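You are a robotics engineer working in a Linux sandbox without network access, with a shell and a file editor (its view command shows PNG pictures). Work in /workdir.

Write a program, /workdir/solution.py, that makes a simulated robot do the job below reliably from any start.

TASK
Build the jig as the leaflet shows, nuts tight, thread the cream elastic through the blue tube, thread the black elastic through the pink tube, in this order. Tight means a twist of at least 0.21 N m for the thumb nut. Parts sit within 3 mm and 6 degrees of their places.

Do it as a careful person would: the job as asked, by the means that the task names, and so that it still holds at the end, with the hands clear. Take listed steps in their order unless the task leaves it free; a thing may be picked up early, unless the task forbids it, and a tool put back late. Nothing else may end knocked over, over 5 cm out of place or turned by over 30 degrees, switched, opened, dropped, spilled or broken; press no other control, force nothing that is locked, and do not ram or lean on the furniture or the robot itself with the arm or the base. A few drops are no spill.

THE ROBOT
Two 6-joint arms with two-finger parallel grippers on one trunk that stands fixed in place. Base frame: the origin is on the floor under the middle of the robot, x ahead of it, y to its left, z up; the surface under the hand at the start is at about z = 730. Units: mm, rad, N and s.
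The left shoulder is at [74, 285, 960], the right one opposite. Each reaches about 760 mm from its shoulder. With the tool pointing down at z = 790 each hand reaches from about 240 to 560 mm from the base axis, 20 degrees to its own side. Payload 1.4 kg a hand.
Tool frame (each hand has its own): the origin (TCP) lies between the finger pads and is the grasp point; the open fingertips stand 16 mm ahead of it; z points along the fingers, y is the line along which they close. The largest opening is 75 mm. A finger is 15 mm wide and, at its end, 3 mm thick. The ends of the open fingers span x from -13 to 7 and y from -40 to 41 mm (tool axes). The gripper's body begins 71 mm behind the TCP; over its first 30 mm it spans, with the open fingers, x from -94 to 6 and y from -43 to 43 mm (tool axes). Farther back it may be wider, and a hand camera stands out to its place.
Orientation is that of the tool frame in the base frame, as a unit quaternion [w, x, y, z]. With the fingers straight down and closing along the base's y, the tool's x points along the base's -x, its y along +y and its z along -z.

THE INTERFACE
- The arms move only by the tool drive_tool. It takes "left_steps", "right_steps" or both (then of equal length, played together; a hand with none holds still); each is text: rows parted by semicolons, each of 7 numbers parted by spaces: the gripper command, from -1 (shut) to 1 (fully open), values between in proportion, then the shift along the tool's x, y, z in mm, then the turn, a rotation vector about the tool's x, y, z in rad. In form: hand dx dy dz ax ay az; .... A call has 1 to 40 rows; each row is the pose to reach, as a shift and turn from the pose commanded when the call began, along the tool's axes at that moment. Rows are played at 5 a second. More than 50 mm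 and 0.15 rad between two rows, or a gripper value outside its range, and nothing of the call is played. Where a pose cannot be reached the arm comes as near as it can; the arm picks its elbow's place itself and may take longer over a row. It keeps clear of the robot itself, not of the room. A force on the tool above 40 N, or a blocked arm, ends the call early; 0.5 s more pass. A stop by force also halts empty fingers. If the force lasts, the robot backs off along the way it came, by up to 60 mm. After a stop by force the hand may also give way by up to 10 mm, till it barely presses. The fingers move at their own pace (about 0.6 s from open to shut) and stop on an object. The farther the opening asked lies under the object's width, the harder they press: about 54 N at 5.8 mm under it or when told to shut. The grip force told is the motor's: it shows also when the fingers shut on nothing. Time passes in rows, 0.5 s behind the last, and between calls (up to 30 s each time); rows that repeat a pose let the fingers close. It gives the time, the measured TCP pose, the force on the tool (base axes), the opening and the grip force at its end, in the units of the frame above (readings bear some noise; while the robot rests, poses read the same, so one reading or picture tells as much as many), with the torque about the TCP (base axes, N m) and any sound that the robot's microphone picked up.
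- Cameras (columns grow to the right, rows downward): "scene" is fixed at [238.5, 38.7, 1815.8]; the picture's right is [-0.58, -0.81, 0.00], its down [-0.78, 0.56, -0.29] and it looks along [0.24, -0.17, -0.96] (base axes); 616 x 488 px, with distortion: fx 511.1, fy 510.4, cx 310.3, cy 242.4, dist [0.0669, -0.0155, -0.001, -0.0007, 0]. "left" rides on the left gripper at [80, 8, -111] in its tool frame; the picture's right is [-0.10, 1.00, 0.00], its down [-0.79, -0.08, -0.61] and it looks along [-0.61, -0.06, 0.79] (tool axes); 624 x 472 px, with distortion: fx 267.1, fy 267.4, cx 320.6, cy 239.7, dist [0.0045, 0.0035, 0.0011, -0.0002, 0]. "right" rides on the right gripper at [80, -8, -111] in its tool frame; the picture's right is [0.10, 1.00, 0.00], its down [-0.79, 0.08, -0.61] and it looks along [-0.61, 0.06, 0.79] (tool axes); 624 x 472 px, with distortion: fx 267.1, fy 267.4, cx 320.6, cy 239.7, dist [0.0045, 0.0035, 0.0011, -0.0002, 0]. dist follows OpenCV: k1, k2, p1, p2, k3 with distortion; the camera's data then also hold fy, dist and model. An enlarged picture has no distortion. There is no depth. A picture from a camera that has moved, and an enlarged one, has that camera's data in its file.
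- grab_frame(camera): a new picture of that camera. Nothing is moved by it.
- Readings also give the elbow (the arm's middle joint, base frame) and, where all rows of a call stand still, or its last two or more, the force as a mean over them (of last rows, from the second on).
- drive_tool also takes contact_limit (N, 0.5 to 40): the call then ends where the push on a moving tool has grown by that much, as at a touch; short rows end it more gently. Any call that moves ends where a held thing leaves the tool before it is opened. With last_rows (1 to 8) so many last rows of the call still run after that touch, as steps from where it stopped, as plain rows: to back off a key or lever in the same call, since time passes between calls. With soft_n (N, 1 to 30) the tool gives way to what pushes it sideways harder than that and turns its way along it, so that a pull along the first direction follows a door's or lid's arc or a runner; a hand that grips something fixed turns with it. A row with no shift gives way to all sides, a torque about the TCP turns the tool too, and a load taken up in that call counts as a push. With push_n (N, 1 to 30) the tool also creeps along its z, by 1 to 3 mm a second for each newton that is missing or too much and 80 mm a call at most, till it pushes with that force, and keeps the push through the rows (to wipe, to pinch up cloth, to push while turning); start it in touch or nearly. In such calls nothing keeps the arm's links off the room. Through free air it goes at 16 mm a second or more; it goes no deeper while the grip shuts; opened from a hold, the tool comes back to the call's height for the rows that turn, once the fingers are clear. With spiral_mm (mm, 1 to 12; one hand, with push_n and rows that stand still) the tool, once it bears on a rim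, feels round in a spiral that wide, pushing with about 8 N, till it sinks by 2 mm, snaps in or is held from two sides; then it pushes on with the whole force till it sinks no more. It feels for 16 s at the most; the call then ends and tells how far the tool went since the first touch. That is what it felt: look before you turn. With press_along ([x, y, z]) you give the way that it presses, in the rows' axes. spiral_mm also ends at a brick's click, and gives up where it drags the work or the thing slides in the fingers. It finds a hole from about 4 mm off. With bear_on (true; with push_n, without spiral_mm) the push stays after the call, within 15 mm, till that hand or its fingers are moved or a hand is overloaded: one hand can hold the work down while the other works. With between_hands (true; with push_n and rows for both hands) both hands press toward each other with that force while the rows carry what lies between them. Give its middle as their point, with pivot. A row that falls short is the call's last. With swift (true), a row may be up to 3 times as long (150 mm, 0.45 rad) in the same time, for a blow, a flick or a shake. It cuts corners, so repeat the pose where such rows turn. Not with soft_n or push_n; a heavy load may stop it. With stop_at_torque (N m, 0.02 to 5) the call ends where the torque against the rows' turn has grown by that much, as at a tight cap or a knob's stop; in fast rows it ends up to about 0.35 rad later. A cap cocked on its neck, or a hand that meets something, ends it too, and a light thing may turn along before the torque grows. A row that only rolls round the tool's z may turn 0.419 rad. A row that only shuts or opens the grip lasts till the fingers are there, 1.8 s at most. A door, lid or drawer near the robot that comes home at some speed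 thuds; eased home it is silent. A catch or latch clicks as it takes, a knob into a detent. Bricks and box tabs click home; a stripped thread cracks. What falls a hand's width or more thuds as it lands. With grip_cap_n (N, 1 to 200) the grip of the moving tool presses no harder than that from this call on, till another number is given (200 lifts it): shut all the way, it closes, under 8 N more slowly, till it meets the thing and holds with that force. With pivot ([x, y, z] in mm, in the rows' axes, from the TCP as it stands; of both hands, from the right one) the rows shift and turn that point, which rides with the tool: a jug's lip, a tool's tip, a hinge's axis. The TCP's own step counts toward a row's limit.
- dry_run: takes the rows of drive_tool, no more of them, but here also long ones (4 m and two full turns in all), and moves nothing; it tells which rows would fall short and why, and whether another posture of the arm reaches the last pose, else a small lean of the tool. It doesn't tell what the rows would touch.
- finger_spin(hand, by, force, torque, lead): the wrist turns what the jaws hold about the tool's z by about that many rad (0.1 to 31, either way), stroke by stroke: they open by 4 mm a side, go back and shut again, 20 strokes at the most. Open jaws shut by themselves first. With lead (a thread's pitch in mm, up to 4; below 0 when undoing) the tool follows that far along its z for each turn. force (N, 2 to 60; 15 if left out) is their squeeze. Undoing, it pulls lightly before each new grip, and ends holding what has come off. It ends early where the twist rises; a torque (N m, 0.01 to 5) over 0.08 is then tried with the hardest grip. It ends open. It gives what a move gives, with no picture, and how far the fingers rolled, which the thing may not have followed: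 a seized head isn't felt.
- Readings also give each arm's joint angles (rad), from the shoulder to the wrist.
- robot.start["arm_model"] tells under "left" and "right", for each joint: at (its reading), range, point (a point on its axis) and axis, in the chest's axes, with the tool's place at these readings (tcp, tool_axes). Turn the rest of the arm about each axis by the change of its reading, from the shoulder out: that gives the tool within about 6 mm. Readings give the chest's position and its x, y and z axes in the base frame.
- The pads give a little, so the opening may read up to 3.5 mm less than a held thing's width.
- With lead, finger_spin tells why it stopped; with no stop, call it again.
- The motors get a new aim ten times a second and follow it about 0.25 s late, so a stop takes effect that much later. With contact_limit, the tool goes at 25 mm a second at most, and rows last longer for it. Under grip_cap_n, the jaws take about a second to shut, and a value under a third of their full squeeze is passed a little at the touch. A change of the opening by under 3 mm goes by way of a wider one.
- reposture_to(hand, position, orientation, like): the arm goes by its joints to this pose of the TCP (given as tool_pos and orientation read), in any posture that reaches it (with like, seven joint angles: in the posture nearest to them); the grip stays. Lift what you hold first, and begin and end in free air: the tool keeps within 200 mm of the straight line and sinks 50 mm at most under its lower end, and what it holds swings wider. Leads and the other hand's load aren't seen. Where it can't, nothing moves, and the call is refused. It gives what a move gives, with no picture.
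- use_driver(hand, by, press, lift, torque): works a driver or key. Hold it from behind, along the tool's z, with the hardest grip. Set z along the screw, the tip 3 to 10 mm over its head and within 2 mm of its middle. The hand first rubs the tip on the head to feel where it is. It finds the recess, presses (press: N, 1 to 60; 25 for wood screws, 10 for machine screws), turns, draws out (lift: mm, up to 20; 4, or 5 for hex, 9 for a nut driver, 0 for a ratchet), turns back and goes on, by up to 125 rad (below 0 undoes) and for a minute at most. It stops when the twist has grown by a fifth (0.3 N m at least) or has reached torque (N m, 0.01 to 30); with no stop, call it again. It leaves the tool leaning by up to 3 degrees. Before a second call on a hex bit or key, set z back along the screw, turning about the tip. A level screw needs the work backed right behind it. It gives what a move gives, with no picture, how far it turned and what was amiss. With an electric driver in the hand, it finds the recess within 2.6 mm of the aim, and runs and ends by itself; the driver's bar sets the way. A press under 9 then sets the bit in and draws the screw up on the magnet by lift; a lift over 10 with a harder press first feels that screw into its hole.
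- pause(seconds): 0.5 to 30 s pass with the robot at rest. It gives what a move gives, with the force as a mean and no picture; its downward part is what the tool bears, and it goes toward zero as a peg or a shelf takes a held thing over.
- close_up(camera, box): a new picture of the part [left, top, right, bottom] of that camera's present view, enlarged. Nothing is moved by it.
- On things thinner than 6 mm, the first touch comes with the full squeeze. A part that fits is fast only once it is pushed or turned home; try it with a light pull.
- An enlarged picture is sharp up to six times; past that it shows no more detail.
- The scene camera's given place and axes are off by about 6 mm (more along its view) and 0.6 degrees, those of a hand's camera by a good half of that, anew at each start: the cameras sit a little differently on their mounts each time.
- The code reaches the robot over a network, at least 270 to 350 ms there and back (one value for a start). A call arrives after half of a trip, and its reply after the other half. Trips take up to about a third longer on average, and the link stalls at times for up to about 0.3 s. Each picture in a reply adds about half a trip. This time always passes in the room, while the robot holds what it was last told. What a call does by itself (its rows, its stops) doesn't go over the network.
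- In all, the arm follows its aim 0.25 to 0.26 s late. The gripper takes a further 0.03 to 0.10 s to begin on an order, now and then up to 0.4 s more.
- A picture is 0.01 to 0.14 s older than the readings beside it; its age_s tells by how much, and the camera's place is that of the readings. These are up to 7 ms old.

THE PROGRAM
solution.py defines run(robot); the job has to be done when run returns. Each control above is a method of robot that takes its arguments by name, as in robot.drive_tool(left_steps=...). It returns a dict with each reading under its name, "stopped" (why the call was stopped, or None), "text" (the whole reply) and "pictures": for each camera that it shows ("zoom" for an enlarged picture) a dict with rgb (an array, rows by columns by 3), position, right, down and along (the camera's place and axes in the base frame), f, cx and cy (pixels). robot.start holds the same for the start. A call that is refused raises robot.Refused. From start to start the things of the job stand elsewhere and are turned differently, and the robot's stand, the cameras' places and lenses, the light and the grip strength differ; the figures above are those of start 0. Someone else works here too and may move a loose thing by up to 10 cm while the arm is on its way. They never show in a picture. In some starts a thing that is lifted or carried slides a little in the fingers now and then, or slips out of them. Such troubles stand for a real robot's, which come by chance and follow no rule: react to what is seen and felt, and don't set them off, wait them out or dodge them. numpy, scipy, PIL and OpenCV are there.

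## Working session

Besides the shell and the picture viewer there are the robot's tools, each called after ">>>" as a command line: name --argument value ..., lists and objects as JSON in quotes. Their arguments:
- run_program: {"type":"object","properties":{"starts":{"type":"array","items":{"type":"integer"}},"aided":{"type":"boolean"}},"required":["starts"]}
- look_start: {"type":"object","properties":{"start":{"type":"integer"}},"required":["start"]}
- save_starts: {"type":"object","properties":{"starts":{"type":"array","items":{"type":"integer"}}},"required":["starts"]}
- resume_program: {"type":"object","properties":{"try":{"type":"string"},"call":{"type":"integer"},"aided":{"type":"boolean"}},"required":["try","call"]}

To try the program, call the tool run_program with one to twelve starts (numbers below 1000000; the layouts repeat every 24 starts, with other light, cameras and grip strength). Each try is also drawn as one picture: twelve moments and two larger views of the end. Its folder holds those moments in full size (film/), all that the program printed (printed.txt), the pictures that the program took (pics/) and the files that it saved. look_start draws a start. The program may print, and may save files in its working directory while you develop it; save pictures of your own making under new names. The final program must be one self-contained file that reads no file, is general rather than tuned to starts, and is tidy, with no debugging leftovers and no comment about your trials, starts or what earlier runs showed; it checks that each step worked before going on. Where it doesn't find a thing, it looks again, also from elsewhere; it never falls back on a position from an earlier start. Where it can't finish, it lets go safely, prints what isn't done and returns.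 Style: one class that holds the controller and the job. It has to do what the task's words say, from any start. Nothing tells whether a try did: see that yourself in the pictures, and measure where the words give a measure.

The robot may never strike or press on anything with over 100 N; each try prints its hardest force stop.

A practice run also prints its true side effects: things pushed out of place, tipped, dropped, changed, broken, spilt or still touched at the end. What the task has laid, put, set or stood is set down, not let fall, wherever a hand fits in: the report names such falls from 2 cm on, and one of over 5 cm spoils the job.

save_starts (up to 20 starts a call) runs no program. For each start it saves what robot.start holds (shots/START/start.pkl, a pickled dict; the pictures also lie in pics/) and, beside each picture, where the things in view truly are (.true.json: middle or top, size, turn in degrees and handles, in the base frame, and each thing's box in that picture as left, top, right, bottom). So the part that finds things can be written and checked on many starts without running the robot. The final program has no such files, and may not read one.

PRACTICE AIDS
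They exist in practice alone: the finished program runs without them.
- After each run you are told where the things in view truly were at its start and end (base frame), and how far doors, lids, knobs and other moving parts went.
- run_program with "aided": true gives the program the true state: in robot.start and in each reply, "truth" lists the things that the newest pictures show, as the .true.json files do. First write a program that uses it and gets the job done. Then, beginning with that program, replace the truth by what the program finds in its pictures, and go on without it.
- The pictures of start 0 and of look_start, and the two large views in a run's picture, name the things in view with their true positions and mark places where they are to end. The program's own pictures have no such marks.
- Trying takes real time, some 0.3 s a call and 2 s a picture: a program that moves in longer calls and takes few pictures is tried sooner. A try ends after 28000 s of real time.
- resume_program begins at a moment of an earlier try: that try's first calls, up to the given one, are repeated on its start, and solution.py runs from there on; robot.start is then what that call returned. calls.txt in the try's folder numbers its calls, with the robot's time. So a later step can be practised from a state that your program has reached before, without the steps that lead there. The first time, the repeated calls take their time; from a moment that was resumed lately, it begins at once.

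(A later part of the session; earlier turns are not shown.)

```bash
cd /workdir; cat dev/consts.py dev/arm.py dev/plan.py dev/job.py dev/main.py
```

```text
KIT = {"blue": 1, "pink": 1, "pipe": 2, "bar": 2, "nut": 2}
NAMES = {"blue": "blue tube", "pink": "pink tube", "pipe": "guide pipe", "bar": "clamp bar", "nut": "thumb nut",
         "red": "cream elastic's bodkin", "yellow": "black elastic's bodkin"}
BODKINS = ("red", "yellow")
TUBES, THREADS = {-LANE_Y: "blue", LANE_Y: "pink"}, {-LANE_Y: "red", LANE_Y: "yellow"}
GRIPPED = {"blue": 44, "pink": 44, "pipe": 25, "bar": 12, "nut": 16, "red": 4.5, "yellow": 4.5}
# Spots, in the table's axes, that a hand looks at to see the kit's side of the table, or the bodkins' side.
SCAN = {"kit": [(420, -475), (600, -560), (650, -180), (420, -125)], "bodkins": [(460, 300), (635, 125), (400, 40)]}
SCAN_SHIFTS = ((0, 0), (-0.13, 0), (0.13, 25), (-0.13, -25), (0.13, -25), (-0.13, 25))
# Places that the base is seen from, by the building arm and by the other: side and tilt (degrees), lean, distance.
NEAR_SIGHTS = [(180, -45, 0, 320), (100, -10, -0.45, 300), (100, 25, -0.35, 300), (180, -22, 0, 300),
               (260, -10, 0.45, 300), (260, 25, 0.35, 300)]
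FAR_SIGHTS = [(140, -22, -0.35, 300), (100, -35, -0.35, 300), (240, -10, 0.7, 300), (200, -58, 0.35, 310),
              (240, -58, 0.1, 320), (120, -20, -0.7, 460), (240, -50, 0.7, 520), (235, -58, 0.7, 440)]
LEEWAYS = sorted(np.mgrid[-20:21:20, -30:21:10, -0.4:0.41:0.2, -40:121:40].reshape(4, -1).T,
                 key=lambda v: np.linalg.norm(v / [25, 12, 0.4, 50]))
# A pipe's way into its tube, leg by leg: the x that its front has to pass, then three ways to get there, as stops of
# the front (x, height over the axis, pitch). The last leg lifts the fingertips toward the top of the near rail.
PIPE_LEGS = [(-45, [], [], []), (-18, [(-24, -0.5), (-12, 0)], [(-12, 0)], [(-12, 0)]),
             (26.5, [(0, 3, 0.02), (14, 6, 0.03), (31, 7, 0.03)],
              [(20, 8, 0.02), (20, 11, 0.02), (32, 11, 0.02)], [(20, 12, 0.02), (20, 15, 0.02), (33, 15, 0.02)])]
BAR_TURNS = (-0.12, 0.12, -0.25, 0.25, -0.4, 0.4)
# How far from the jig's middle the arm has to reach to draw a bodkin out in one pull, and in two.
LONG_PULL, SHORT_PULL = 270, 115
DRAWN = 175  # from the jig's middle to that of a bodkin that has drawn its elastic through
TUBE_LEAN = 0.22
TIGHT = 0.33  # N m as read, which holds up to 0.1 N m of the wrist's own friction
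# How far a fitted part may be off its seat: spread of the fit, and shifts along its own z to begin from.
SEAT_SEARCH = {"blue": ([1.5, 1.5, 2, 0.03, 0.03, 1e-3], (0,)), "pink": ([1.5, 1.5, 2, 0.03, 0.03, 1e-3], (0,)),
               "pipe": ([0.8, 0.8, 2, 0.01, 0.01, 1e-3], (0, 3, -3, -6, -9, -12, -15)),
               "bar": ([0.8, 0.8, 1.5, 0.02, 0.02, 0.1], (0, -3, -7, -12, -18)),
               "nut": ([0.3, 0.3, 1.2, 0.005, 0.005, 1e-3], (0, 2.5, 5, 7.5))}


# ---------------------------------------------------------------- the controller and the job

# For each joint: how far friction holds it back either way, how far it jumps when it breaks free,
# and the side from which it is brought to rest.
BAND = np.array([[-6, -24, -13, -11, -8, -10], [5, 13, 13, 11, 8, 10]]) / 1e3
JUMP = np.array([2.5, 4.0, 3.5, 2.5, 2.5, 2.5]) / 1e3
BACK_OFF = np.array([25, -55, -40, 50, 45, 50]) / 1e3
SHOULDER, ROLL = 1, 5
OTHER = {"right": "left", "left": "right"}
GRID = np.stack(np.meshgrid(np.arange(120, 860, 5.0), np.arange(-800, 400, 5.0), [TABLE], indexing="ij"), -1)[:, :, 0]


class Trouble(Exception):
    """A step didn't work out."""


class Part:
    """A loose part: its kind, its pose as last seen, and its place in the jig once it sits there."""

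    def __init__(self, kind, T):
        self.kind, self.shape, self.T, self.seat = kind, SHAPES[kind], T, None

    @property
    def upright(self):
        return abs(self.T[2, 2]) > 0.7

    def points(self, T=None):
        return apply(self.T if T is None else T, self.shape.cloud)


def between(A, B, t):
    return pose(A[:3, :3] @ rot(t * rotvec(A[:3, :3].T @ B[:3, :3])), A[:3, 3] + t * (B[:3, 3] - A[:3, 3]))


def gap(A, B):
    """Distance and angle between two poses."""
    cos = (np.trace(A[:3, :3].T @ B[:3, :3]) - 1) / 2
    return np.linalg.norm(A[:3, 3] - B[:3, 3]), np.arccos(np.clip(cos, -1, 1))


def straight(A, B, step=20.0):
    """Poses on the way from A (left out) to B."""
    far, turn = gap(A, B)
    n = int(max(far / step, turn / 0.12)) + 1
    return [between(A, B, (i + 1) / n) for i in range(n)]


def bearing(hand, point):
    """Azimuth and level distance of a point from the hand's shoulder."""
    v = (point - shoulder(hand))[:2]
    return azimuth(v), np.linalg.norm(v)


def post(hand, outward, reach, height, tilt=0.0):
    """A pose in the arm's own plane, the camera toward the robot; outward is away from the other arm."""
    a = -SIDE[hand] * outward
    return pose(hand_frame(a + np.pi, tilt), shoulder(hand) * [1, 1, 0] + reach * heading(a) + height * UP)


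def look_pose(hand, target, side, tilt, distance, lean=0.0):
    """A pose from which the camera sees the target well clear of the fingers."""
    R = hand_frame(side, tilt) @ rx(lean)
    return pose(R, target - R @ ([80, -8 * SIDE[hand], -111] + distance * unit([-0.225, 0.02 * SIDE[hand], 1.087])))


def level(T, like):
    """T with no more tilt than like has."""
    return pose(rz(rotvec(T[:3, :3] @ like[:3, :3].T)[2]) @ like[:3, :3], T[:3, 3])


def facing(T, G, kind):
    """The same pose of a symmetric part, told so that its y is the closing line and its length leads to the camera."""
    R = G[:3, :3].T @ T[:3, :3]
    if kind in BODKINS:
        return T
    if kind == "bar":
        return T @ pose(max([np.eye(3), rx(np.pi), ry(np.pi), rz(np.pi)], key=lambda C: np.trace((R @ C)[:2, :2])))
    flip = rx(np.pi) if kind != "nut" and R[0, 2] < 0 else np.eye(3)
    return T @ pose(flip @ rz(np.arctan2(-(R @ flip)[1, 0], (R @ flip)[1, 1])))


def squared(grip, kind):
    """The pose in the hand that the flat pads force on a part: centred, its long axis across the closing line."""
    long = 0 if kind in ("bar", *BODKINS) else 2
    axis = grip[:3, long]
    flat = unit(axis * [1, 0, 1])
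    turn = rot(np.cross(axis, flat) / np.sinc(np.arccos(np.clip(axis @ flat, -1, 1)) / np.pi))
    pad = np.array([0, 0, 10.0])
    return pose(turn @ grip[:3, :3], (pad + turn @ (grip[:3, 3] - pad)) * [1, 0, 1])


FOOTPRINT = np.array([(x, y, 0) for x in np.linspace(-65, 65, 9) for y in np.linspace(-80, 80, 11)])


def in_the_way(cloud, way):
    """Whether the base, at any of these poses, comes near the points."""
    return any((np.abs(apply(inv(B), cloud)[:, :2]) < [65 + 24, 80 + 24]).all(1).any() for B in way)


def drag_path(A, B):
    """The base's poses from A to B; it turns mostly toward the end."""
    n = len(straight(A, B, 15))
    return [pose(between(A, B, t ** 1.5)[:3, :3], between(A, B, t)[:3, 3]) for t in np.arange(1, n + 1) / n]


def exit_side(B):
    """Azimuth, in the base's own axes, of the pipes' end that is toward the robot's right."""
    return 0.0 if B[1, 0] < 0 else np.pi


def robot_side(B):
    """Azimuth, in the base's own axes, of its long side's direction that is toward the robot."""
    return -np.pi / 2 * np.sign(B[:2, 1] @ B[:2, 3])


def lane_seat(y, side=0.0, lean=0.0):
    """A tube's or pipe's pose in the base, its axis toward side, rolled away from the studs by lean."""
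    return pose(rx(-np.sign(y) * lean) @ hand_frame(side, np.pi / 2), [0, y, AXIS_Z])


def tube_poses(y, side):
    """The hand's usual poses, in the base's axes, when it lays a tube."""
    T = lane_seat(y, side, TUBE_LEAN) @ pose(ry(np.radians(-55)), [10, 0, 0])
    return [T, moved(T, 55 * UP)]


def pipe_poses(y):
    """The hand's usual poses, in the base's axes, when it slides a pipe in."""
    return [pose(hand_frame(0, tilt), [x, y, z]) for x, z, tilt in
            ((-120, 80, 0.44), (-118, 66, 0.44), (-88, 66, 0.44), (-57, 66, 0.44), (-85, 100, 0), (-50, 54, 0))]


class Job:
    """The controller of both arms, and the job. A step raises Trouble where its check fails, and is begun again."""

    def __init__(self, robot):
        self.robot, self.reply = robot, robot.start
        self.lens = {h: {k: robot.start["pictures"][h][k] for k in ("f", "cx", "cy")} for h in SIDE}
        self.cal = Calibration({h: inv(self.reading(h)) @ camera_pose(robot.start["pictures"][h]) for h in SIDE})
        self.aim = {h: self.joints(h) for h in SIDE}
        self.lag = {h: np.zeros(6) for h in SIDE}
        self.opening = {h: 75.0 for h in SIDE}
        self.tint = {h: None for h in SIDE}
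        self.calibrated = {h: False for h in SIDE}
        self.held = {h: None for h in SIDE}
        self.in_hand = {h: None for h in SIDE}
        self.frame, self.builder, self.pull, self.margin = np.eye(4), "right", LONG_PULL, 0.15
        self.parts, self.base_known, self.front_known, self.rounds, self.site = [], False, False, 0, None
        self.room = np.full(GRID.shape[:2], 1e3)
        self.free = {area: np.zeros(GRID.shape[:2], bool) for area in SCAN}
        self.fixtures = {area: np.zeros((0, 3)) for area in SCAN}
        self.rack = np.zeros(GRID.shape[:2], bool)
        self.fed, self.laid = set(), []

    # ------------------------------------------------------------ readings

    def reading(self, hand):
        w, x, y, z = self.reply[hand + "_orientation"]
        return pose(Rotation.from_quat([x, y, z, w]).as_matrix(), self.reply[hand + "_tool_pos"])

    def joints(self, hand):
        q = inverse(hand, self.reading(hand))
        return np.delete(self.reply[hand + "_joint angles"], 2) if q is None else q

    def tool(self, hand):
        return self.cal.tool(hand, self.joints(hand))

    def width(self, hand):
        return self.reply[hand + "_width"]

    # ------------------------------------------------------------ moving

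    def play(self, hand, aims, hold=2, step=46.0, **options):
        """Send the motors through these joint aims. False where the rows were cut short."""
        poses, last = [], self.aim[hand]
        for aim in aims:
            far, turn = gap(forward(hand, last), forward(hand, aim))
            n = int(max(far / step, turn / 0.135)) + 1
            poses += [last + (aim - last) * (i + 1) / n for i in range(n)]
            last = aim
        poses += [last] * hold
        for first in range(0, len(poses), 40):
            back, chunk = inv(forward(hand, self.aim[hand])), poses[first:first + 40]
            rows = [[self.opening[hand] / 37.5 - 1, *untwist(back @ forward(hand, q))] for q in chunk]
            text = ";".join(" ".join("%.4f" % v for v in row) for row in rows)
            self.reply = self.robot.drive_tool(**{hand + "_steps": text}, **options)
            self.aim[hand] = chunk[-1]
            if self.reply["stopped"] or "out of reach" in self.reply["text"]:
                self.resync(hand)
                self.check_hold(hand)
                return False
        return True

    def resync(self, hand):
        self.aim[hand], self.lag[hand] = self.joints(hand), np.zeros(6)

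    def follow(self, hand, poses, touching=False, **options):
        """Pass through true tool poses, each joint's aim leading by what its friction holds back."""
        q, lag, aims = self.joints(hand), self.lag[hand], []
        for T in poses:
            goal = self.cal.readings(hand, T)
            if goal is None:
                raise Trouble("a pose is out of reach")
            lag, q = np.clip(lag + 20 * (goal - q), *BAND), goal
            aims.append(goal + lag)
        self.lag[hand] = lag
        done = self.play(hand, aims, **options)
        if done and not touching:
            self.aim[hand] = self.aim[hand] + 0.5 * np.clip(self.joints(hand) - q, -0.02, 0.02)
        return done

    def line(self, hand, T, step=30.0, **options):
        return self.follow(hand, straight(self.tool(hand), T, step), **options)

    def settle(self, hand, T, within=1.0, point=(0, 0, 10), weights=np.eye(3), tries=4, lever=60.0):
        """Trim the pose. Joints stick and jump, so only those are moved that gain more than they scatter."""

        def miss(q):
            now = self.cal.tool(hand, q)
            return np.r_[weights @ (apply(T, point) - apply(now, point)), lever * rotvec(T[:3, :3] @ now[:3, :3].T)]

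        for _ in range(tries):
            q, lag = self.joints(hand), self.lag[hand]
            error = miss(q)
            if np.linalg.norm(error[:3]) > 14:
                break
            J = np.column_stack([(error - miss(q + 1e-4 * e)) / 1e-4 for e in np.eye(6)])
            least, choice = max(error @ error - within ** 2, 0), None
            for bits in range(1, 64):
                used = np.array([bits >> i & 1 for i in range(6)], bool)
                change = np.zeros(6)
                change[used] = np.linalg.lstsq(J[:, used], error, rcond=None)[0]
                scatter = JUMP * used * np.where(change * lag > 0, 1.0, 1.3)
                left = np.sum((error - J @ change) ** 2) + np.sum((J * scatter) ** 2) * 0.6
                if left < least:
                    least, choice = left, change
            if choice is None:
                break
            self.lag[hand] = np.where(choice == 0, lag, np.where(choice > 0, BAND[1], BAND[0]))
            self.play(hand, [self.aim[hand] + choice + 0.85 * (self.lag[hand] - lag)], hold=2)
        return np.linalg.norm(miss(self.joints(hand))[:3])

    def land(self, hand, aim):
        """Come down on this aim with every joint from a set side, as then friction stops them alike each time."""
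        self.play(hand, [aim + BACK_OFF, aim + BACK_OFF, aim])
        self.lag[hand] = np.where(BACK_OFF > 0, *BAND)

    def swing(self, hand, joint, point):
        """The way (mm per rad) that a point of the tool takes when this joint alone turns."""
        turned = self.cal.tool(hand, self.joints(hand) + 1e-3 * np.eye(6)[joint])
        return (apply(turned, point) - apply(self.tool(hand), point)) * 1e3

    def nudge(self, hand, joint, change, rows=2):
        """Turn one joint alone: with the others at rest, the tool's way is known."""
        start, lag = self.aim[hand], 0.4 * self.lag[hand]
        lag[joint] = BAND[int(change > 0), joint]
        change, self.lag[hand] = change * np.eye(6)[joint] + lag - self.lag[hand], lag
        return self.play(hand, [start + change * (i + 1) / rows for i in range(rows)], hold=3)

    def nod(self, hand, depth):
        self.nudge(hand, SHOULDER, -depth / self.swing(hand, SHOULDER, (0, 0, 10))[2])

    def fingers(self, hand, opening, **options):
        self.opening[hand] = float(np.clip(opening, 0, 75))
        self.play(hand, [], hold=2, **options)
        return self.width(hand)

    # ------------------------------------------------------------ finding a way

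    def things(self, *skip):
        """Shape and pose of all that is known to lie about."""
        found = [(p.shape, p.T) for p in self.parts if p not in skip and p not in self.held.values()]
        return found + ([(SHAPES["base"], self.cal.base())] if self.base_known and "base" not in skip else [])

    def obstacles(self, hand, *skip):
        other = self.tool(OTHER[hand])
        points = [apply(T, shape.cloud) for shape, T in self.things(*skip)]
        points += [*self.fixtures.values(), apply(other, HAND.cloud[::6]), apply(other, hand_corners(75))]
        return np.vstack(points)

    def clearance(self, hand, T, points, opening=None, floor=TABLE):
        """Least distance of the hand at T, and of what it holds, from the points, the floor and the trunk."""
        opening = self.width(hand) if opening is None else opening
        corners = apply(T, hand_corners(opening))
        room = min(corners[:, 2].min() - floor, body_distance(hand, T, corners), 40.0)
        local = apply(inv(T), points[np.abs(points - T[:3, 3]).max(1) < 260])
        near = local[(np.abs(local - [0, 0, -90]) < [145, 105, 150]).all(1)]
        if len(near):
            room = min(room, hand_distance(near, opening).min())
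        if self.held[hand]:
            shape, grip = self.held[hand].shape, self.in_hand[hand]
            near = apply(inv(grip), local[np.abs(local - grip[:3, 3]).max(1) < shape.radius + 40])
            room = min(room, apply(T @ grip, shape.corners)[:, 2].min() - floor, shape.distance(near).min(initial=40))
        return room

    def slack(self, hand, T):
        q = self.cal.readings(hand, T)
        return -1.0 if q is None else min(slack(hand, T), slack(hand, forward(hand, q)))

    def leeway(self, hand, T):
        """The joints' slack, with 10 mm to the robot's own body counting like 0.1 rad."""
        return min(self.slack(hand, T), body_distance(hand, T, apply(T, hand_corners(50))) / 100)

    def raised(self, hand, T, height):
        """T lifted till the hand and its load are above that height, and drawn in as far as reach demands."""
        low = apply(T, hand_corners(self.width(hand)))[:, 2].min()
        if self.held[hand]:
            low = min(low, apply(T @ self.in_hand[hand], self.held[hand].shape.corners)[:, 2].min())
        inward = -heading(bearing(hand, T[:3, 3])[0])
        for pull in (0, 20, 45, 80, 120, -30, -60, -100):
            up = moved(T, max(height - low, 0) * UP + pull * inward)
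            if self.leeway(hand, up) > 0.03:
                return up
        return T

    def sweep(self, hand, A, B):
        """Poses from A to B with all joints turning evenly."""
        a, b = inverse(hand, A), inverse(hand, B)
        if a is None or b is None:
            return straight(A, B)
        fine = [forward(hand, a + (b - a) * t) for t in np.linspace(0, 1, 9)]
        far, turn = np.max([gap(x, y) for x, y in zip(fine, fine[1:])], 0) * 8
        n = int(max(far / 38, turn / 0.12)) + 1
        return [forward(hand, a + (b - a) * (i + 1) / n) for i in range(n)]

    def route(self, hand, goal):
        """The lowest way to the goal that keeps clear of everything known."""
        start, points = self.tool(hand), self.obstacles(hand)
        ends = [(T, self.clearance(hand, T, points)) for T in (start, goal)]
        best, best_room = None, -np.inf
        for height in (0, 765, 800, 850, 885, 920, None):
            stops = [self.raised(hand, T, 885 if height is None else height) for T in (start, goal)]
            if height is None:
                midway = bearing(hand, start[:3, 3] / 2 + goal[:3, 3] / 2)[0]
                stops.insert(1, post(hand, -SIDE[hand] * midway, 320, 980))
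            path = straight(start, stops[0], 30)
            for A, B in zip(stops, stops[1:]):
                path += self.sweep(hand, A, B)
            path += straight(stops[-1], goal, 30)
            room = np.inf
            for A, B in zip([start] + path, path):
                for T in (between(A, B, 0.5), B):
                    wanted = min([18] + [spare - 1 + 0.12 * gap(T, end)[0] for end, spare in ends])
                    room = min(room, self.clearance(hand, T, points) - wanted, 1e3 * self.slack(hand, T) + 40)
                if room <= best_room:
                    break
            if room > best_room:
                best, best_room = path, room
            if room >= 0:
                break
        if best_room < -12:
            raise Trouble("no clear way for the " + hand + " arm")
        return [B for A, B in zip([start] + best, best) if max(gap(A, B)) > 1e-3] or [goal]

    def travel(self, hand, goal, **options):
        for _ in range(2):
            if self.follow(hand, self.route(hand, goal), **options):
                return
            self.line(hand, self.raised(hand, self.tool(hand), 860))
        raise Trouble("the " + hand + " arm was stopped on its way")

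    def park(self, hand, outward=0.45, reach=260, height=990):
        self.travel(hand, post(hand, outward - SIDE[hand] * azimuth(self.frame[:3, 0]), reach, height), hold=0)

    # ------------------------------------------------------------ looking

    def look(self, hand, points=None, margin=20.0):
        """A picture of the hand's camera, enlarged on the points with that much (mm) around them."""
        lens, size = self.lens[hand], np.array([624.0, 472.0])
        lo, hi = np.zeros(2), size
        if points is not None:
            near = apply(inv(self.cal.camera(hand, self.joints(hand))), np.reshape(points, (-1, 3)))
            depth = np.maximum(near[:, 2:], 40)
            uv, pad = lens["f"] * near[:, :2] / depth + [lens["cx"], lens["cy"]], lens["f"] * margin / depth
            lo, hi = np.clip((uv - pad).min(0), 0, size), np.clip((uv + pad).max(0), 0, size)
            half = size * np.clip(((hi - lo) / size).max(), 1 / 6, 1) / 2
            middle = np.clip((lo + hi) / 2, half, size - half)
            lo, hi = middle - half, middle + half
        picture = self.robot.close_up(camera=hand, box=[int(round(v)) for v in (*lo, *hi)])["pictures"]["zoom"]
        q = inverse(hand, camera_pose(picture) @ inv(self.cal.given[hand]))
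        q = self.joints(hand) if q is None else q
        view = View(picture, hand, q, self.width(hand), self.cal.mount(hand), self.cal.camera(hand, q),
                    self.tint[hand], self.frame)
        if self.tint[hand] is None:
            self.tint[hand] = view.table
        return view

    def repose(self, view):
        view.cam, view.mount = self.cal.camera(view.hand, view.joints), self.cal.mount(view.hand)

    def viewpoint(self, hand, shown, distance, toward=None, steep=0.95):
        """Go where the camera sees that point, or these, from about that elevation and from the azimuth toward."""
        q, points, choices = self.joints(hand), self.obstacles(hand), []
        target = np.reshape(shown, (-1, 3)).mean(0)
        for side in bearing(hand, target)[0] + np.pi + np.linspace(-1.8, 1.8, 13):
            for tilt in np.radians([-55, -40, -25, -10, 5, 20, 35]):
                for lean in (0, -0.4, 0.4):
                    T = look_pose(hand, target, side, tilt, distance, lean)
                    goal = inverse(hand, T)
                    if goal is not None:
                        eye = unit(apply(T, [80, 0, -111]) - target)
                        cost = 0.25 * np.abs(goal - q).max() + 2 * abs(np.arcsin(eye[2]) - steep) + 0.3 * abs(lean)
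                        if toward is not None:
                            cost += 1.5 * abs(wrap(azimuth(eye) - toward)) * np.cos(steep)
                        choices.append((cost, T))
        for _, T in sorted(choices, key=lambda c: c[0]):
            in_sight = platform_distance(np.linspace(apply(T, [80, 0, -111]), shown, 30)) > 12
            if in_sight and self.slack(hand, T) > 0.06 and self.clearance(hand, T, points) > 20:
                return self.travel(hand, T)
        raise Trouble("no place to look from")

    def jig(self):
        """The base's shape with all that sits in it."""
        return SHAPES["base"].carrying([(p.shape, p.seat) for p in self.parts if p.seat is not None])

    def base_in(self, view, doubt=0.0):
        """Take in a sight of the base. Gives its pose as this view has it, or None."""
        others = [(p.shape, p.T) for p in self.parts if p.seat is None and p not in self.held.values()]
        fit = find_base(view, self.jig(), self.cal.base(), doubt, others + self.loads(), self.calibrated[view.hand])
        if fit.score < 0.5:
            return None
        seen = inv(view.cam) @ fit.T
        if self.cal.see_base(view, fit) > 5:
            self.cal.set_base(fit.T, 10.0)
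            self.cal.see_base(view, fit)
        self.repose(view)
        for part in self.parts:
            if part.seat is not None:
                part.T = self.cal.base() @ part.seat
        return view.cam @ seen

    def loads(self):
        return [(self.held[h].shape, self.tool(h) @ self.in_hand[h]) for h in SIDE if self.held[h]]

    def check_hold(self, hand):
        """Raise where the fingers have lost their part."""
        part = self.held[hand]
        if part and self.width(hand) < 0.5 * GRIPPED[part.kind]:
            part.T = self.tool(hand) @ self.in_hand[hand]
            part.T[2, 3] = TABLE + 20
            self.held[hand] = None
            raise Trouble("the " + NAMES[part.kind] + " slipped out of the fingers")

    # ------------------------------------------------------------ the job as a whole

    def free_hand(self, hand):
        """Set down what the hand holds, and lift it clear."""
        self.check_hold(hand)
        if self.held[hand] and self.held[hand].kind in self.fed:
            return self.let_go(hand, 26, 50 * UP)
        if self.tool(hand)[2, 3] < TABLE + (160 if self.held[hand] else 130):
            if not self.held[hand] and 3 < self.width(hand) and self.opening[hand] < 1:
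                self.fingers(hand, self.width(hand) + 12)
            self.line(hand, moved(self.tool(hand), 45 * UP))
        if self.held[hand]:
            self.put_down(hand)

    def attempt(self, step, *args):
        """Do a step. Where it goes wrong, say why: False."""
        try:
            step(*args)
        except Exception as trouble:
            print(trouble)
            return False
        return True

    def persist(self, step, *args):
        """Do a step; where it goes wrong, tidy up and begin it again. False where that doesn't help."""
        for _ in range(6):
            if self.attempt(step, *args):
                return True
            for hand in SIDE:
                self.attempt(self.free_hand, hand)
        return False

    def work(self):
        """Do the steps in their order, then let go, clear the hands and tell what isn't done."""
        steps = [("find the parts", self.survey),
                 ("bring the base within reach", self.set_base_right),
                 ("lay in the blue tube", self.lay_tube, -LANE_Y),
                 ("lay in the pink tube", self.lay_tube, LANE_Y),
                 ("slide a pipe into the blue tube", self.slide_pipe, -LANE_Y),
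                 ("slide a pipe into the pink tube", self.slide_pipe, LANE_Y),
                 ("fit the first bar", self.fit_bar, STUD_X),
                 ("fit the second bar", self.fit_bar, -STUD_X),
                 ("tighten the first nut", self.screw_nut, STUD_X),
                 ("tighten the second nut", self.screw_nut, -STUD_X),
                 ("thread the cream elastic", self.thread, -LANE_Y),
                 ("thread the black elastic", self.thread, LANE_Y)]
        while steps and self.persist(*steps[0][1:]):
            steps.pop(0)
        for hand in SIDE:
            if self.held[hand]:
                self.attempt(self.touch_down, hand, self.held[hand].T)
                self.attempt(self.let_go, hand, self.width(hand) + 20, 60 * UP)
            self.attempt(self.park, hand)
        print("Not done: " + ", ".join(step[0] for step in steps) + "." if steps else "The jig is built and threaded.")


def run(robot):
    Job(robot).work()
```

```bash
cd /workdir; cat dev/build.py
```

```text
    # ------------------------------------------------------------ building the jig

    def see_held(self, view):
        """Measure where the part lies in the fingers, as it may have slid. Raises where it isn't there."""
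        hand, pad = view.hand, pose(None, (0, 0, 10))
        part, grip = self.held[hand], self.in_hand[hand]
        yaw = 0.008 if part.kind == "bar" else 1e-3
        loose = [2.0, 0.5, 2.0, 0.008, 0.05, yaw]
        firm = [2.0, 0.5, 0.05, 0.008, 1e-3, yaw] if part.kind in ("bar", "nut") else loose
        tubes = [(p.shape, p.T) for p in self.parts if p.seat is not None and p.kind in TUBES.values()]
        fit = refine([view], part.shape, view.tool @ grip, firm, 3, tubes)
        for turn in (0, -0.15, 0.15, -0.35, 0.35):
            if fit.score > 0.65:
                break
            T = best_shift(view, part.shape, view.tool @ pad @ pose(ry(turn)) @ inv(pad) @ grip, 14, tubes)[1]
            other = refine([view], part.shape, view.tool @ squared(inv(view.tool) @ T, part.kind), loose, 4, tubes)
            fit = other if other.score > fit.score + 0.1 + 0.3 * abs(turn) else fit
        if fit.score < 0.4:
            raise Trouble("the " + NAMES[part.kind] + " isn't seen in the fingers")
        self.in_hand[hand] = inv(view.tool) @ fit.T

    def gauge(self, hand, seat, free=True):
        """See the held part and the base in one picture. Gives the base's pose as that picture has it, or None;
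        a hand that is free to move then goes to find the base."""
        self.check_hold(hand)
        corners = self.held[hand].shape.corners
        places = self.tool(hand) @ self.in_hand[hand], self.cal.base() @ seat
        view = self.look(hand, np.vstack([apply(T, corners) for T in places]), 45 + 15 * (seat[2, 3] > STUD_TOP))
        self.see_held(view)
        base = self.base_in(view, 0.05)
        if base is None and free:
            self.look_at_base(hand)
        return base

    def hover(self, hand, seat, tries=3):
        """Bring the held part to this pose in the base's axes, by sight. Gives the base's pose."""
        self.travel(hand, moved(self.cal.base() @ seat @ inv(self.in_hand[hand]), 6 * UP), hold=3)
        for _ in range(4):
            base = self.gauge(hand, seat)
            G = (self.cal.base() if base is None else base) @ seat @ inv(self.in_hand[hand])
            far = gap(self.tool(hand), G)[0]
            if far > 15:
                self.travel(hand, moved(G, 6 * UP), hold=3)
            elif base is not None:
                self.line(hand, G, hold=3)
                self.settle(hand, G, 1.0, self.in_hand[hand][:3, 3], np.diag([1, 1, 0.3]), tries)
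                return base
        raise Trouble("the " + NAMES[self.held[hand].kind] + " couldn't be brought over its place")

    def held_at(self, hand, base):
        """The held part's pose in the base's axes."""
        return inv(base) @ self.tool(hand) @ self.in_hand[hand]

    def seen_at(self, view, base, part, seat):
        """The pose, in the base's axes, of a part that should be at seat, or None."""
        spread, offsets = SEAT_SEARCH[part.kind]
        others = self.things(part, "base") + [(SHAPES["base"], base)]
        fits = [(refine([view], part.shape, base @ seat @ pose(rz(turn), [0, 0, z]), spread, 2.5, others), z)
                for z, turn in [(z, 0) for z in offsets] + [(0, turn) for turn in BAR_TURNS if part.kind == "bar"]]
        fit = max(fits, key=lambda f: f[0].score - 0.012 * abs(f[1]) * (part.kind == "bar"))[0]
        say("seen_at", [round(f.score, 2) for f, _ in fits].__str__(), fit.count, untwist(inv(seat) @ inv(base) @ fit.T) * [1, 1, 1, 57, 57, 57])
        return inv(base) @ fit.T if fit.score > 0.5 else None

    def inspect(self, part, seat):
        """Look at a part in the jig. Gives its pose in the base's axes, or None where it isn't near its seat."""
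        aside, above = ((1.3, 0.75), (-1.3, 0.8), (0.6, 0.8), (0, 1.0)), ((0, 1.2), (1.0, 1.0), (-1.0, 1.0))
        for turn, steep in aside if part.kind in ("bar", "nut") else above:
            target = apply(self.cal.base(), seat[:3, 3] * [0.6, 0.6, 1])
            self.viewpoint(self.builder, target, 220, bearing(self.builder, target)[0] + np.pi + turn, steep)
            view = self.look(self.builder, apply(self.cal.base(), SHAPES["base"].corners), 5)
            base = self.base_in(view, 0.05)
            if base is None:
                view, base = self.look_at_base(self.builder)
            T = self.seen_at(view, base, part, seat)
            if T is not None:
                return T
        return None

    def expect(self, part, seat):
        """Like inspect, but a part that isn't seen in the jig counts as loose again."""
        T = self.inspect(part, seat)
        if T is None:
            part.seat = None
            raise Trouble("the " + NAMES[part.kind] + " isn't seen in its place")
        return T

    def confirm(self, part, seat):
        """Take the part as fitted where it is seen to sit right, else as loose; a bar on its stud stays there."""
        T = self.expect(part, seat)
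        far, turn = gap(T, seat)
        if part.kind == "bar" and far < 5:
            self.accept(part, pose(T[:3, :3], [*T[:2, 3], seat[2, 3]]))
        elif far > 2.8 or turn > 0.08:
            part.seat, part.T = None, self.cal.base() @ T
        else:
            self.accept(part, seat)
        if far > 2.8 or turn > 0.08:
            raise Trouble("the " + NAMES[part.kind] + " doesn't sit right")

    def accept(self, part, seat):
        part.seat, part.T = seat, self.cal.base() @ seat

    def seated(self, kind, seat):
        """The part of that kind that has been put at or near this seat, or None."""
        return next((p for p in self.of_kind(kind) if p.seat is not None and gap(p.seat, seat)[0] < 30), None)

    def lower(self, hand, base, seat, heights):
        """Lower the held part through these heights over its seat. Gives the height that it is left at."""
        G = base @ seat @ inv(self.in_hand[hand])
        self.follow(hand, [moved(G, z * UP) for z in heights], touching=True, hold=3)
        for _ in range(2):
            height = self.held_at(hand, base)[2, 3] - seat[2, 3]
            if height > 1.5 and self.reply[hand + "_contact_force"][2] < 4:
                self.nod(hand, min(height, 4) + 1)
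        self.check_hold(hand)
        say("lowered", self.held_at(hand, base)[:3, 3] - seat[:3, 3], np.array(self.reply[hand + "_contact_force"]))
        return self.held_at(hand, base)[2, 3] - seat[2, 3]

    def lay_tube(self, y):
        """Lay the tube that belongs there into the trough at y."""
        hand, base, kind = self.builder, self.cal.base(), TUBES[y]
        side = max((0.0, np.pi), key=lambda a: min(self.leeway(hand, base @ T) for T in tube_poses(y, a)))
        seat = lane_seat(y, side, TUBE_LEAN)
        part = self.seated(kind, seat)
        if part is None:
            self.make_room([base @ T for T in tube_poses(y, side)], 55)
            part = self.take(kind)
            for _ in range(4):
                base = self.hover(hand, moved(seat, 28 * UP))
                if self.lower(hand, base, seat, (18, 10, 4, 0)) < 3.5:
                    break
                self.line(hand, moved(self.tool(hand), 25 * UP))
            else:
                raise Trouble("the " + NAMES[kind] + " didn't go into its trough")
            self.let_go(hand, self.width(hand) + 7, 60 * UP)
            self.accept(part, seat)
        self.confirm(part, seat)

    def enter_tube(self, hand, y):
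        """Slide the held pipe into the tube as far as the fingers allow. Gives the base's pose, or None."""

        def at(front, high, pitch=0.0):
            return pose(ry(-pitch), [front, y, AXIS_Z + high]) @ pose(lane_seat(y)[:3, :3], [-44, 0, 0])

        def tool_at(*stop):
            return base @ at(*stop) @ inv(self.in_hand[hand])

        def go(*stops, **options):
            self.follow(hand, [tool_at(*stop) for stop in stops], touching=True, hold=3, **options)

        def front():
            say("front", apply(self.held_at(hand, base), [0, 0, 44]) - [0, y, AXIS_Z], self.held_at(hand, base)[:3, 2] * 57, base[:3, :3].T @ self.reply[hand + "_contact_force"])
            return apply(self.held_at(hand, base), [0, 0, 44])[0]

        base, inside = self.hover(hand, at(-34, 15)), False
        go((-34, 7), (-33, 0))
        self.settle(hand, tool_at(-32, 0), 1.0, apply(self.in_hand[hand], [0, 0, 44]), tries=2)
        try:
            for least, *ways in PIPE_LEGS:
                for stops in ways:
                    if stops:
                        go(*stops, contact_limit=10)
                    seen = self.gauge(hand, at(least + 10, 0), False)
                    base = base if seen is None else seen
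                    if front() > least:
                        break
                else:
                    return None
            go((31, 0))
            inside = True
            return base
        finally:
            if self.held[hand] and not inside:
                go((min(front(), -24), 1), (-36, 2), (-38, 18))

    def push_pipe(self, hand, y):
        """Push the pipe's end flush with the rail, with the flat of the shut fingers."""
        above, behind, home = (pose(hand_frame(0), [x, y, z]) for x, z in ((-82, 100), (-80, 54), (-49.2, 54)))
        self.opening[hand], base = 0.0, self.cal.base()
        self.travel(hand, base @ above)
        self.line(hand, base @ behind)
        base = self.base_in(self.look(hand, apply(base, SHAPES["base"].corners)), 0.05)
        if base is not None:
            self.line(hand, base @ home, step=8, touching=True, hold=3)
            self.follow(hand, [base @ moved(home, [-12, 0, 0])], hold=0)
        self.line(hand, self.cal.base() @ above, hold=0)

    def slide_pipe(self, y):
        """Slide a guide pipe through the tube at y, from the base's left."""
        hand, seat = self.builder, lane_seat(y)
        part = self.seated("pipe", seat)
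        if part is None:
            self.lay_tube(y)
            self.make_room([self.cal.base() @ T for T in pipe_poses(y)], 45)
            part = self.take("pipe")
            base = next((b for b in (self.enter_tube(hand, y) for _ in range(3)) if b is not None), None)
            if base is None:
                raise Trouble("the guide pipe didn't go into its tube")
            self.let_go(hand, self.width(hand) + 12, 45 * UP - 8 * base[:3, 0])
            self.accept(part, moved(seat, [-13, 0, 0]))
        for _ in range(4):
            self.push_pipe(hand, y)
            self.accept(part, moved(seat, [self.expect(part, seat)[0, 3], 0, 0]))
            if abs(part.seat[0, 3]) < 2.2:
                break
        else:
            raise Trouble("the guide pipe couldn't be pushed home")
        tube = self.seated(TUBES[y], seat)
        if colour_match(self.look(hand, tube.points()), tube.kind, tube.T)[0] < 0.25:
            tube.seat = part.seat = None
            self.shift(part)
            raise Trouble("the " + NAMES[tube.kind] + " isn't seen round its pipe")

    def off_line(self, hand, base, over, way):
        """Where the held part would pass over's level, moved along way: x and y of the tool; and its height."""
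        off = (self.tool(hand) @ self.in_hand[hand] - base @ over)[:3, 3]
        return np.r_[(off - way * off[2] / way[2]) @ self.tool(hand)[:3, :2], off[2]]

    def aim_at_stud(self, hand, base, over, aside):
        """Land, by sight, where a nod of the arm brings the held part to over, and aside (mm) along the tool's x."""
        aim = None
        for attempt in range(10):
            fall = self.swing(hand, SHOULDER, self.in_hand[hand][:3, 3])
            G = base @ over @ inv(self.in_hand[hand])
            goal = self.cal.readings(hand, moved(G, 5 * fall / fall[2] + aside * G[:3, 0]))
            if aim is None:
                aim = goal + np.where(BACK_OFF > 0, *BAND)
            else:
                aim = aim + (0.9 if attempt == 1 else 0.55) * (goal - self.joints(hand))
            self.land(hand, aim)
            base = self.gauge(hand, over)
            if base is None:
                base, aim = self.hover(hand, moved(over, 14 * UP), 0), None
                continue
            x, y, height = self.off_line(hand, base, over, fall)
            say("landed", x - aside, y, height)
            if abs(x - aside) < 0.6 + 0.08 * attempt and abs(y) < 2.5 and 0.5 < height < 11:
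                if abs(y) > 0.3:
                    self.nudge(hand, ROLL, -y / (self.swing(hand, ROLL, self.in_hand[hand][:3, 3]) @ G[:3, 1]))
                return base
        raise Trouble("the " + NAMES[self.held[hand].kind] + " couldn't be aimed at its stud")

    def set_on_stud(self, hand, seat, half):
        """Get the stud into the held part's hole and lower it to seat; half is half the part's height."""
        over, aside = pose(seat[:3, :3], [*seat[:2, 3], STUD_TOP + half]), 0.0

        def height():
            return self.held_at(hand, base)[2, 3] - over[2, 3]

        for dither in (0, 0, 0.7, -0.7, 0, 1.4, -1.4, 0):
            base = self.aim_at_stud(hand, self.hover(hand, moved(over, 14 * UP), 0), over, aside + dither)
            self.nod(hand, height() + 9)
            if height() > -5:
                self.nod(hand, 3)
            for sweep in (0.035, -0.07, 0.035):
                if height() > -5:
                    self.nudge(hand, ROLL, sweep, 5)
                    say("swept", height(), np.array(self.reply[hand + "_contact_force"]))
            base = self.gauge(hand, over, False)
            if base is not None:
                sight = (self.tool(hand) @ self.in_hand[hand] - self.cal.camera(hand, self.joints(hand)))[:3, 3]
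                x, y, above = self.off_line(hand, base, over, UP)
                say("result", np.r_[x, y, above], self.off_line(hand, base, over, sight))
                if above < -3.5 and np.hypot(x, y) < 7:
                    if self.lower(hand, base, seat, np.linspace(height() + over[2, 3] - seat[2, 3], -2, 5)[1:]) < 6:
                        return
                else:
                    aside = np.clip(aside + 0.7 * (dither - self.off_line(hand, base, over, sight)[0]), -2.5, 2.5)
                if abs(above) > 1.5 and np.hypot(x, y) < 7:
                    # The stud's top, which the part rests on, tells how deep the part lies in the fingers.
                    slide = self.tool(hand)[:3, :3].T @ sight * -0.8 * above / sight[2]
                    self.in_hand[hand], aside = moved(self.in_hand[hand], slide), 0.0
            self.line(hand, moved(self.tool(hand), 26 * UP), step=9)
        raise Trouble("the " + NAMES[self.held[hand].kind] + " didn't go on its stud")

    def bar_seat(self, x):
        return pose(hand_frame(robot_side(self.cal.base())), [x, 0, 76.5])

    def square_bar(self, hand, part, seat):
        """Turn a bar that sits askew on its stud back in line, by shutting the fingers on it."""
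        G, self.opening[hand] = self.cal.base() @ seat @ pose(None, [-22, 0, -13]), 36.0
        self.travel(hand, moved(G, 40 * UP))
        self.follow(hand, [moved(G, z * UP) for z in (24, 10, 0)], hold=3)
        self.settle(hand, G)
        self.let_go(hand, self.fingers(hand, 0) + 8, 50 * UP)
        self.accept(part, seat)

    def fit_bar(self, x):
        """Set a clamp bar on the stud at x, across both pipes."""
        hand, seat = self.builder, self.bar_seat(x)
        part = self.seated("bar", seat)
        if part is None:
            part = self.take("bar")
            self.set_on_stud(hand, seat, 6)
            self.let_go(hand, self.width(hand) + 8, 50 * UP)
            self.accept(part, seat)
        elif gap(part.seat, seat)[1] > 0.08:
            self.square_bar(hand, part, seat)
        self.confirm(part, seat)

    def stroke(self, hand, start, span):
        """Roll the gripped nut on from the tool pose start. True once it is tight."""

        def turned():
            return wrap(azimuth(start[:3, 0]) - azimuth(self.tool(hand)[:3, 0]) - span / 2) + span / 2

        for _ in range(8):
            angle, felt = turned(), []
            if angle > span - 0.15:
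                break
            rolls = np.linspace(angle, span, int((span - angle) / 0.13) + 2)[1:]
            if self.follow(hand, [start @ pose(rz(a)) for a in rolls], touching=True, stop_at_torque=0.25):
                break
            angle = turned()
            while angle < span and (len(felt) < 3 or max(felt[-2:]) > 0.13):
                angle += 0.06
                self.follow(hand, [start @ pose(rz(angle))], touching=True, hold=3)
                felt.append(self.reply[hand + "_moment"][2])
                say("felt", angle, turned(), felt[-1])
                if len(felt) > 2 and min(felt[-3:]) > TIGHT:
                    return True
        return False

    def grip_nut(self, hand, part, end):
        """Shut the fingers on the nut with the wrist at one end (0 or -1) of its roll. Gives the roll's span."""
        for _ in range(4):
            grip = part.seat[:3, 3] + 14.8 * UP
            centre = apply(self.cal.base(), grip)
            G = pose(hand_frame(bearing(hand, centre)[0] + np.pi), centre)
            reach = [a for a in np.arange(-16, 17) * 0.11 if self.slack(hand, G @ pose(rz(a))) > 0.08]
            if len(reach) < 8:
                raise Trouble("the thumb nut is out of reach")
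            self.opening[hand] = 54.0
            if gap(self.tool(hand), G)[0] > 15:
                self.travel(hand, moved(G, 35 * UP))
            now = wrap(azimuth(G[:3, 0]) - azimuth(self.tool(hand)[:3, 0]))
            rolls = np.linspace(now, reach[end], int(abs(now - reach[end]) / 0.13) + 2)
            rises = [12] * len(rolls) + [6, 0]
            self.follow(hand, [moved(G, z * UP) @ pose(rz(a)) for a, z in zip([*rolls, rolls[-1], rolls[-1]], rises)])
            base = self.base_in(self.look(hand, apply(self.cal.base(), SHAPES["base"].corners), 0), 0.05)
            if base is not None:
                centre = apply(base, grip)
                centre[2] = max(centre[2], G[2, 3] - 1)
            if self.settle(hand, pose(G[:3, :3] @ rz(reach[end]), centre), 2.2, tries=2) < 6:
                if abs(self.fingers(hand, 0) - 29) < 5:
                    return reach[-1] - reach[0]
                self.fingers(hand, 54)
                break
            self.line(hand, moved(self.tool(hand), 35 * UP))
        raise Trouble("the thumb nut isn't between the fingers")

    def run_down(self, hand, part, seat):
        """Turn the nut down its stud, stroke by stroke, till it is tight."""
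        for _ in range(20):
            span = self.grip_nut(hand, part, 0)
            tight = self.stroke(hand, self.tool(hand), span)
            self.fingers(hand, 54)
            self.accept(part, seat if tight else between(part.seat, seat, 0.15))
            if tight:
                return self.line(hand, moved(self.tool(hand), 45 * UP), hold=0)
        raise Trouble("the thumb nut didn't get tight")

    def slacken(self, hand, part):
        span, start = self.grip_nut(hand, part, -1), self.tool(hand)
        self.follow(hand, [start @ pose(rz(-a)) for a in np.arange(0.1, span, 0.1)], touching=True)
        self.let_go(hand, 54, 45 * UP)

    def bar_askew(self, x):
        seat = self.bar_seat(x)
        bar = self.inspect(self.seated("bar", seat), seat)
        return bar is not None and gap(bar, seat)[1] > 0.09

    def screw_nut(self, x):
        """Set a thumb nut on the stud at x, hub down, and tighten it."""
        hand = self.builder
        seat = pose(hand_frame(robot_side(self.cal.base())) @ ry(np.pi), [x, 0, 89.7])
        part = self.seated("nut", seat)
        if part is None:
            self.fit_bar(x)
            part = self.take("nut")
            self.set_on_stud(hand, moved(seat, 7 * UP), 8)
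            self.fingers(hand, 54)
            self.held[hand] = None
            self.accept(part, moved(seat, 7 * UP))
        else:
            self.expect(part, seat)
            if self.bar_askew(x):
                self.square_bar(hand, self.seated("bar", seat), self.bar_seat(x))
        self.run_down(hand, part, seat)
        nut = self.inspect(part, seat)
        if nut is not None and nut[2, 3] > seat[2, 3] + 2.2:
            raise Trouble("the thumb nut isn't down on its bar")
        if self.bar_askew(x):
            self.slacken(hand, part)
            raise Trouble("the clamp bar has turned under its nut")
```

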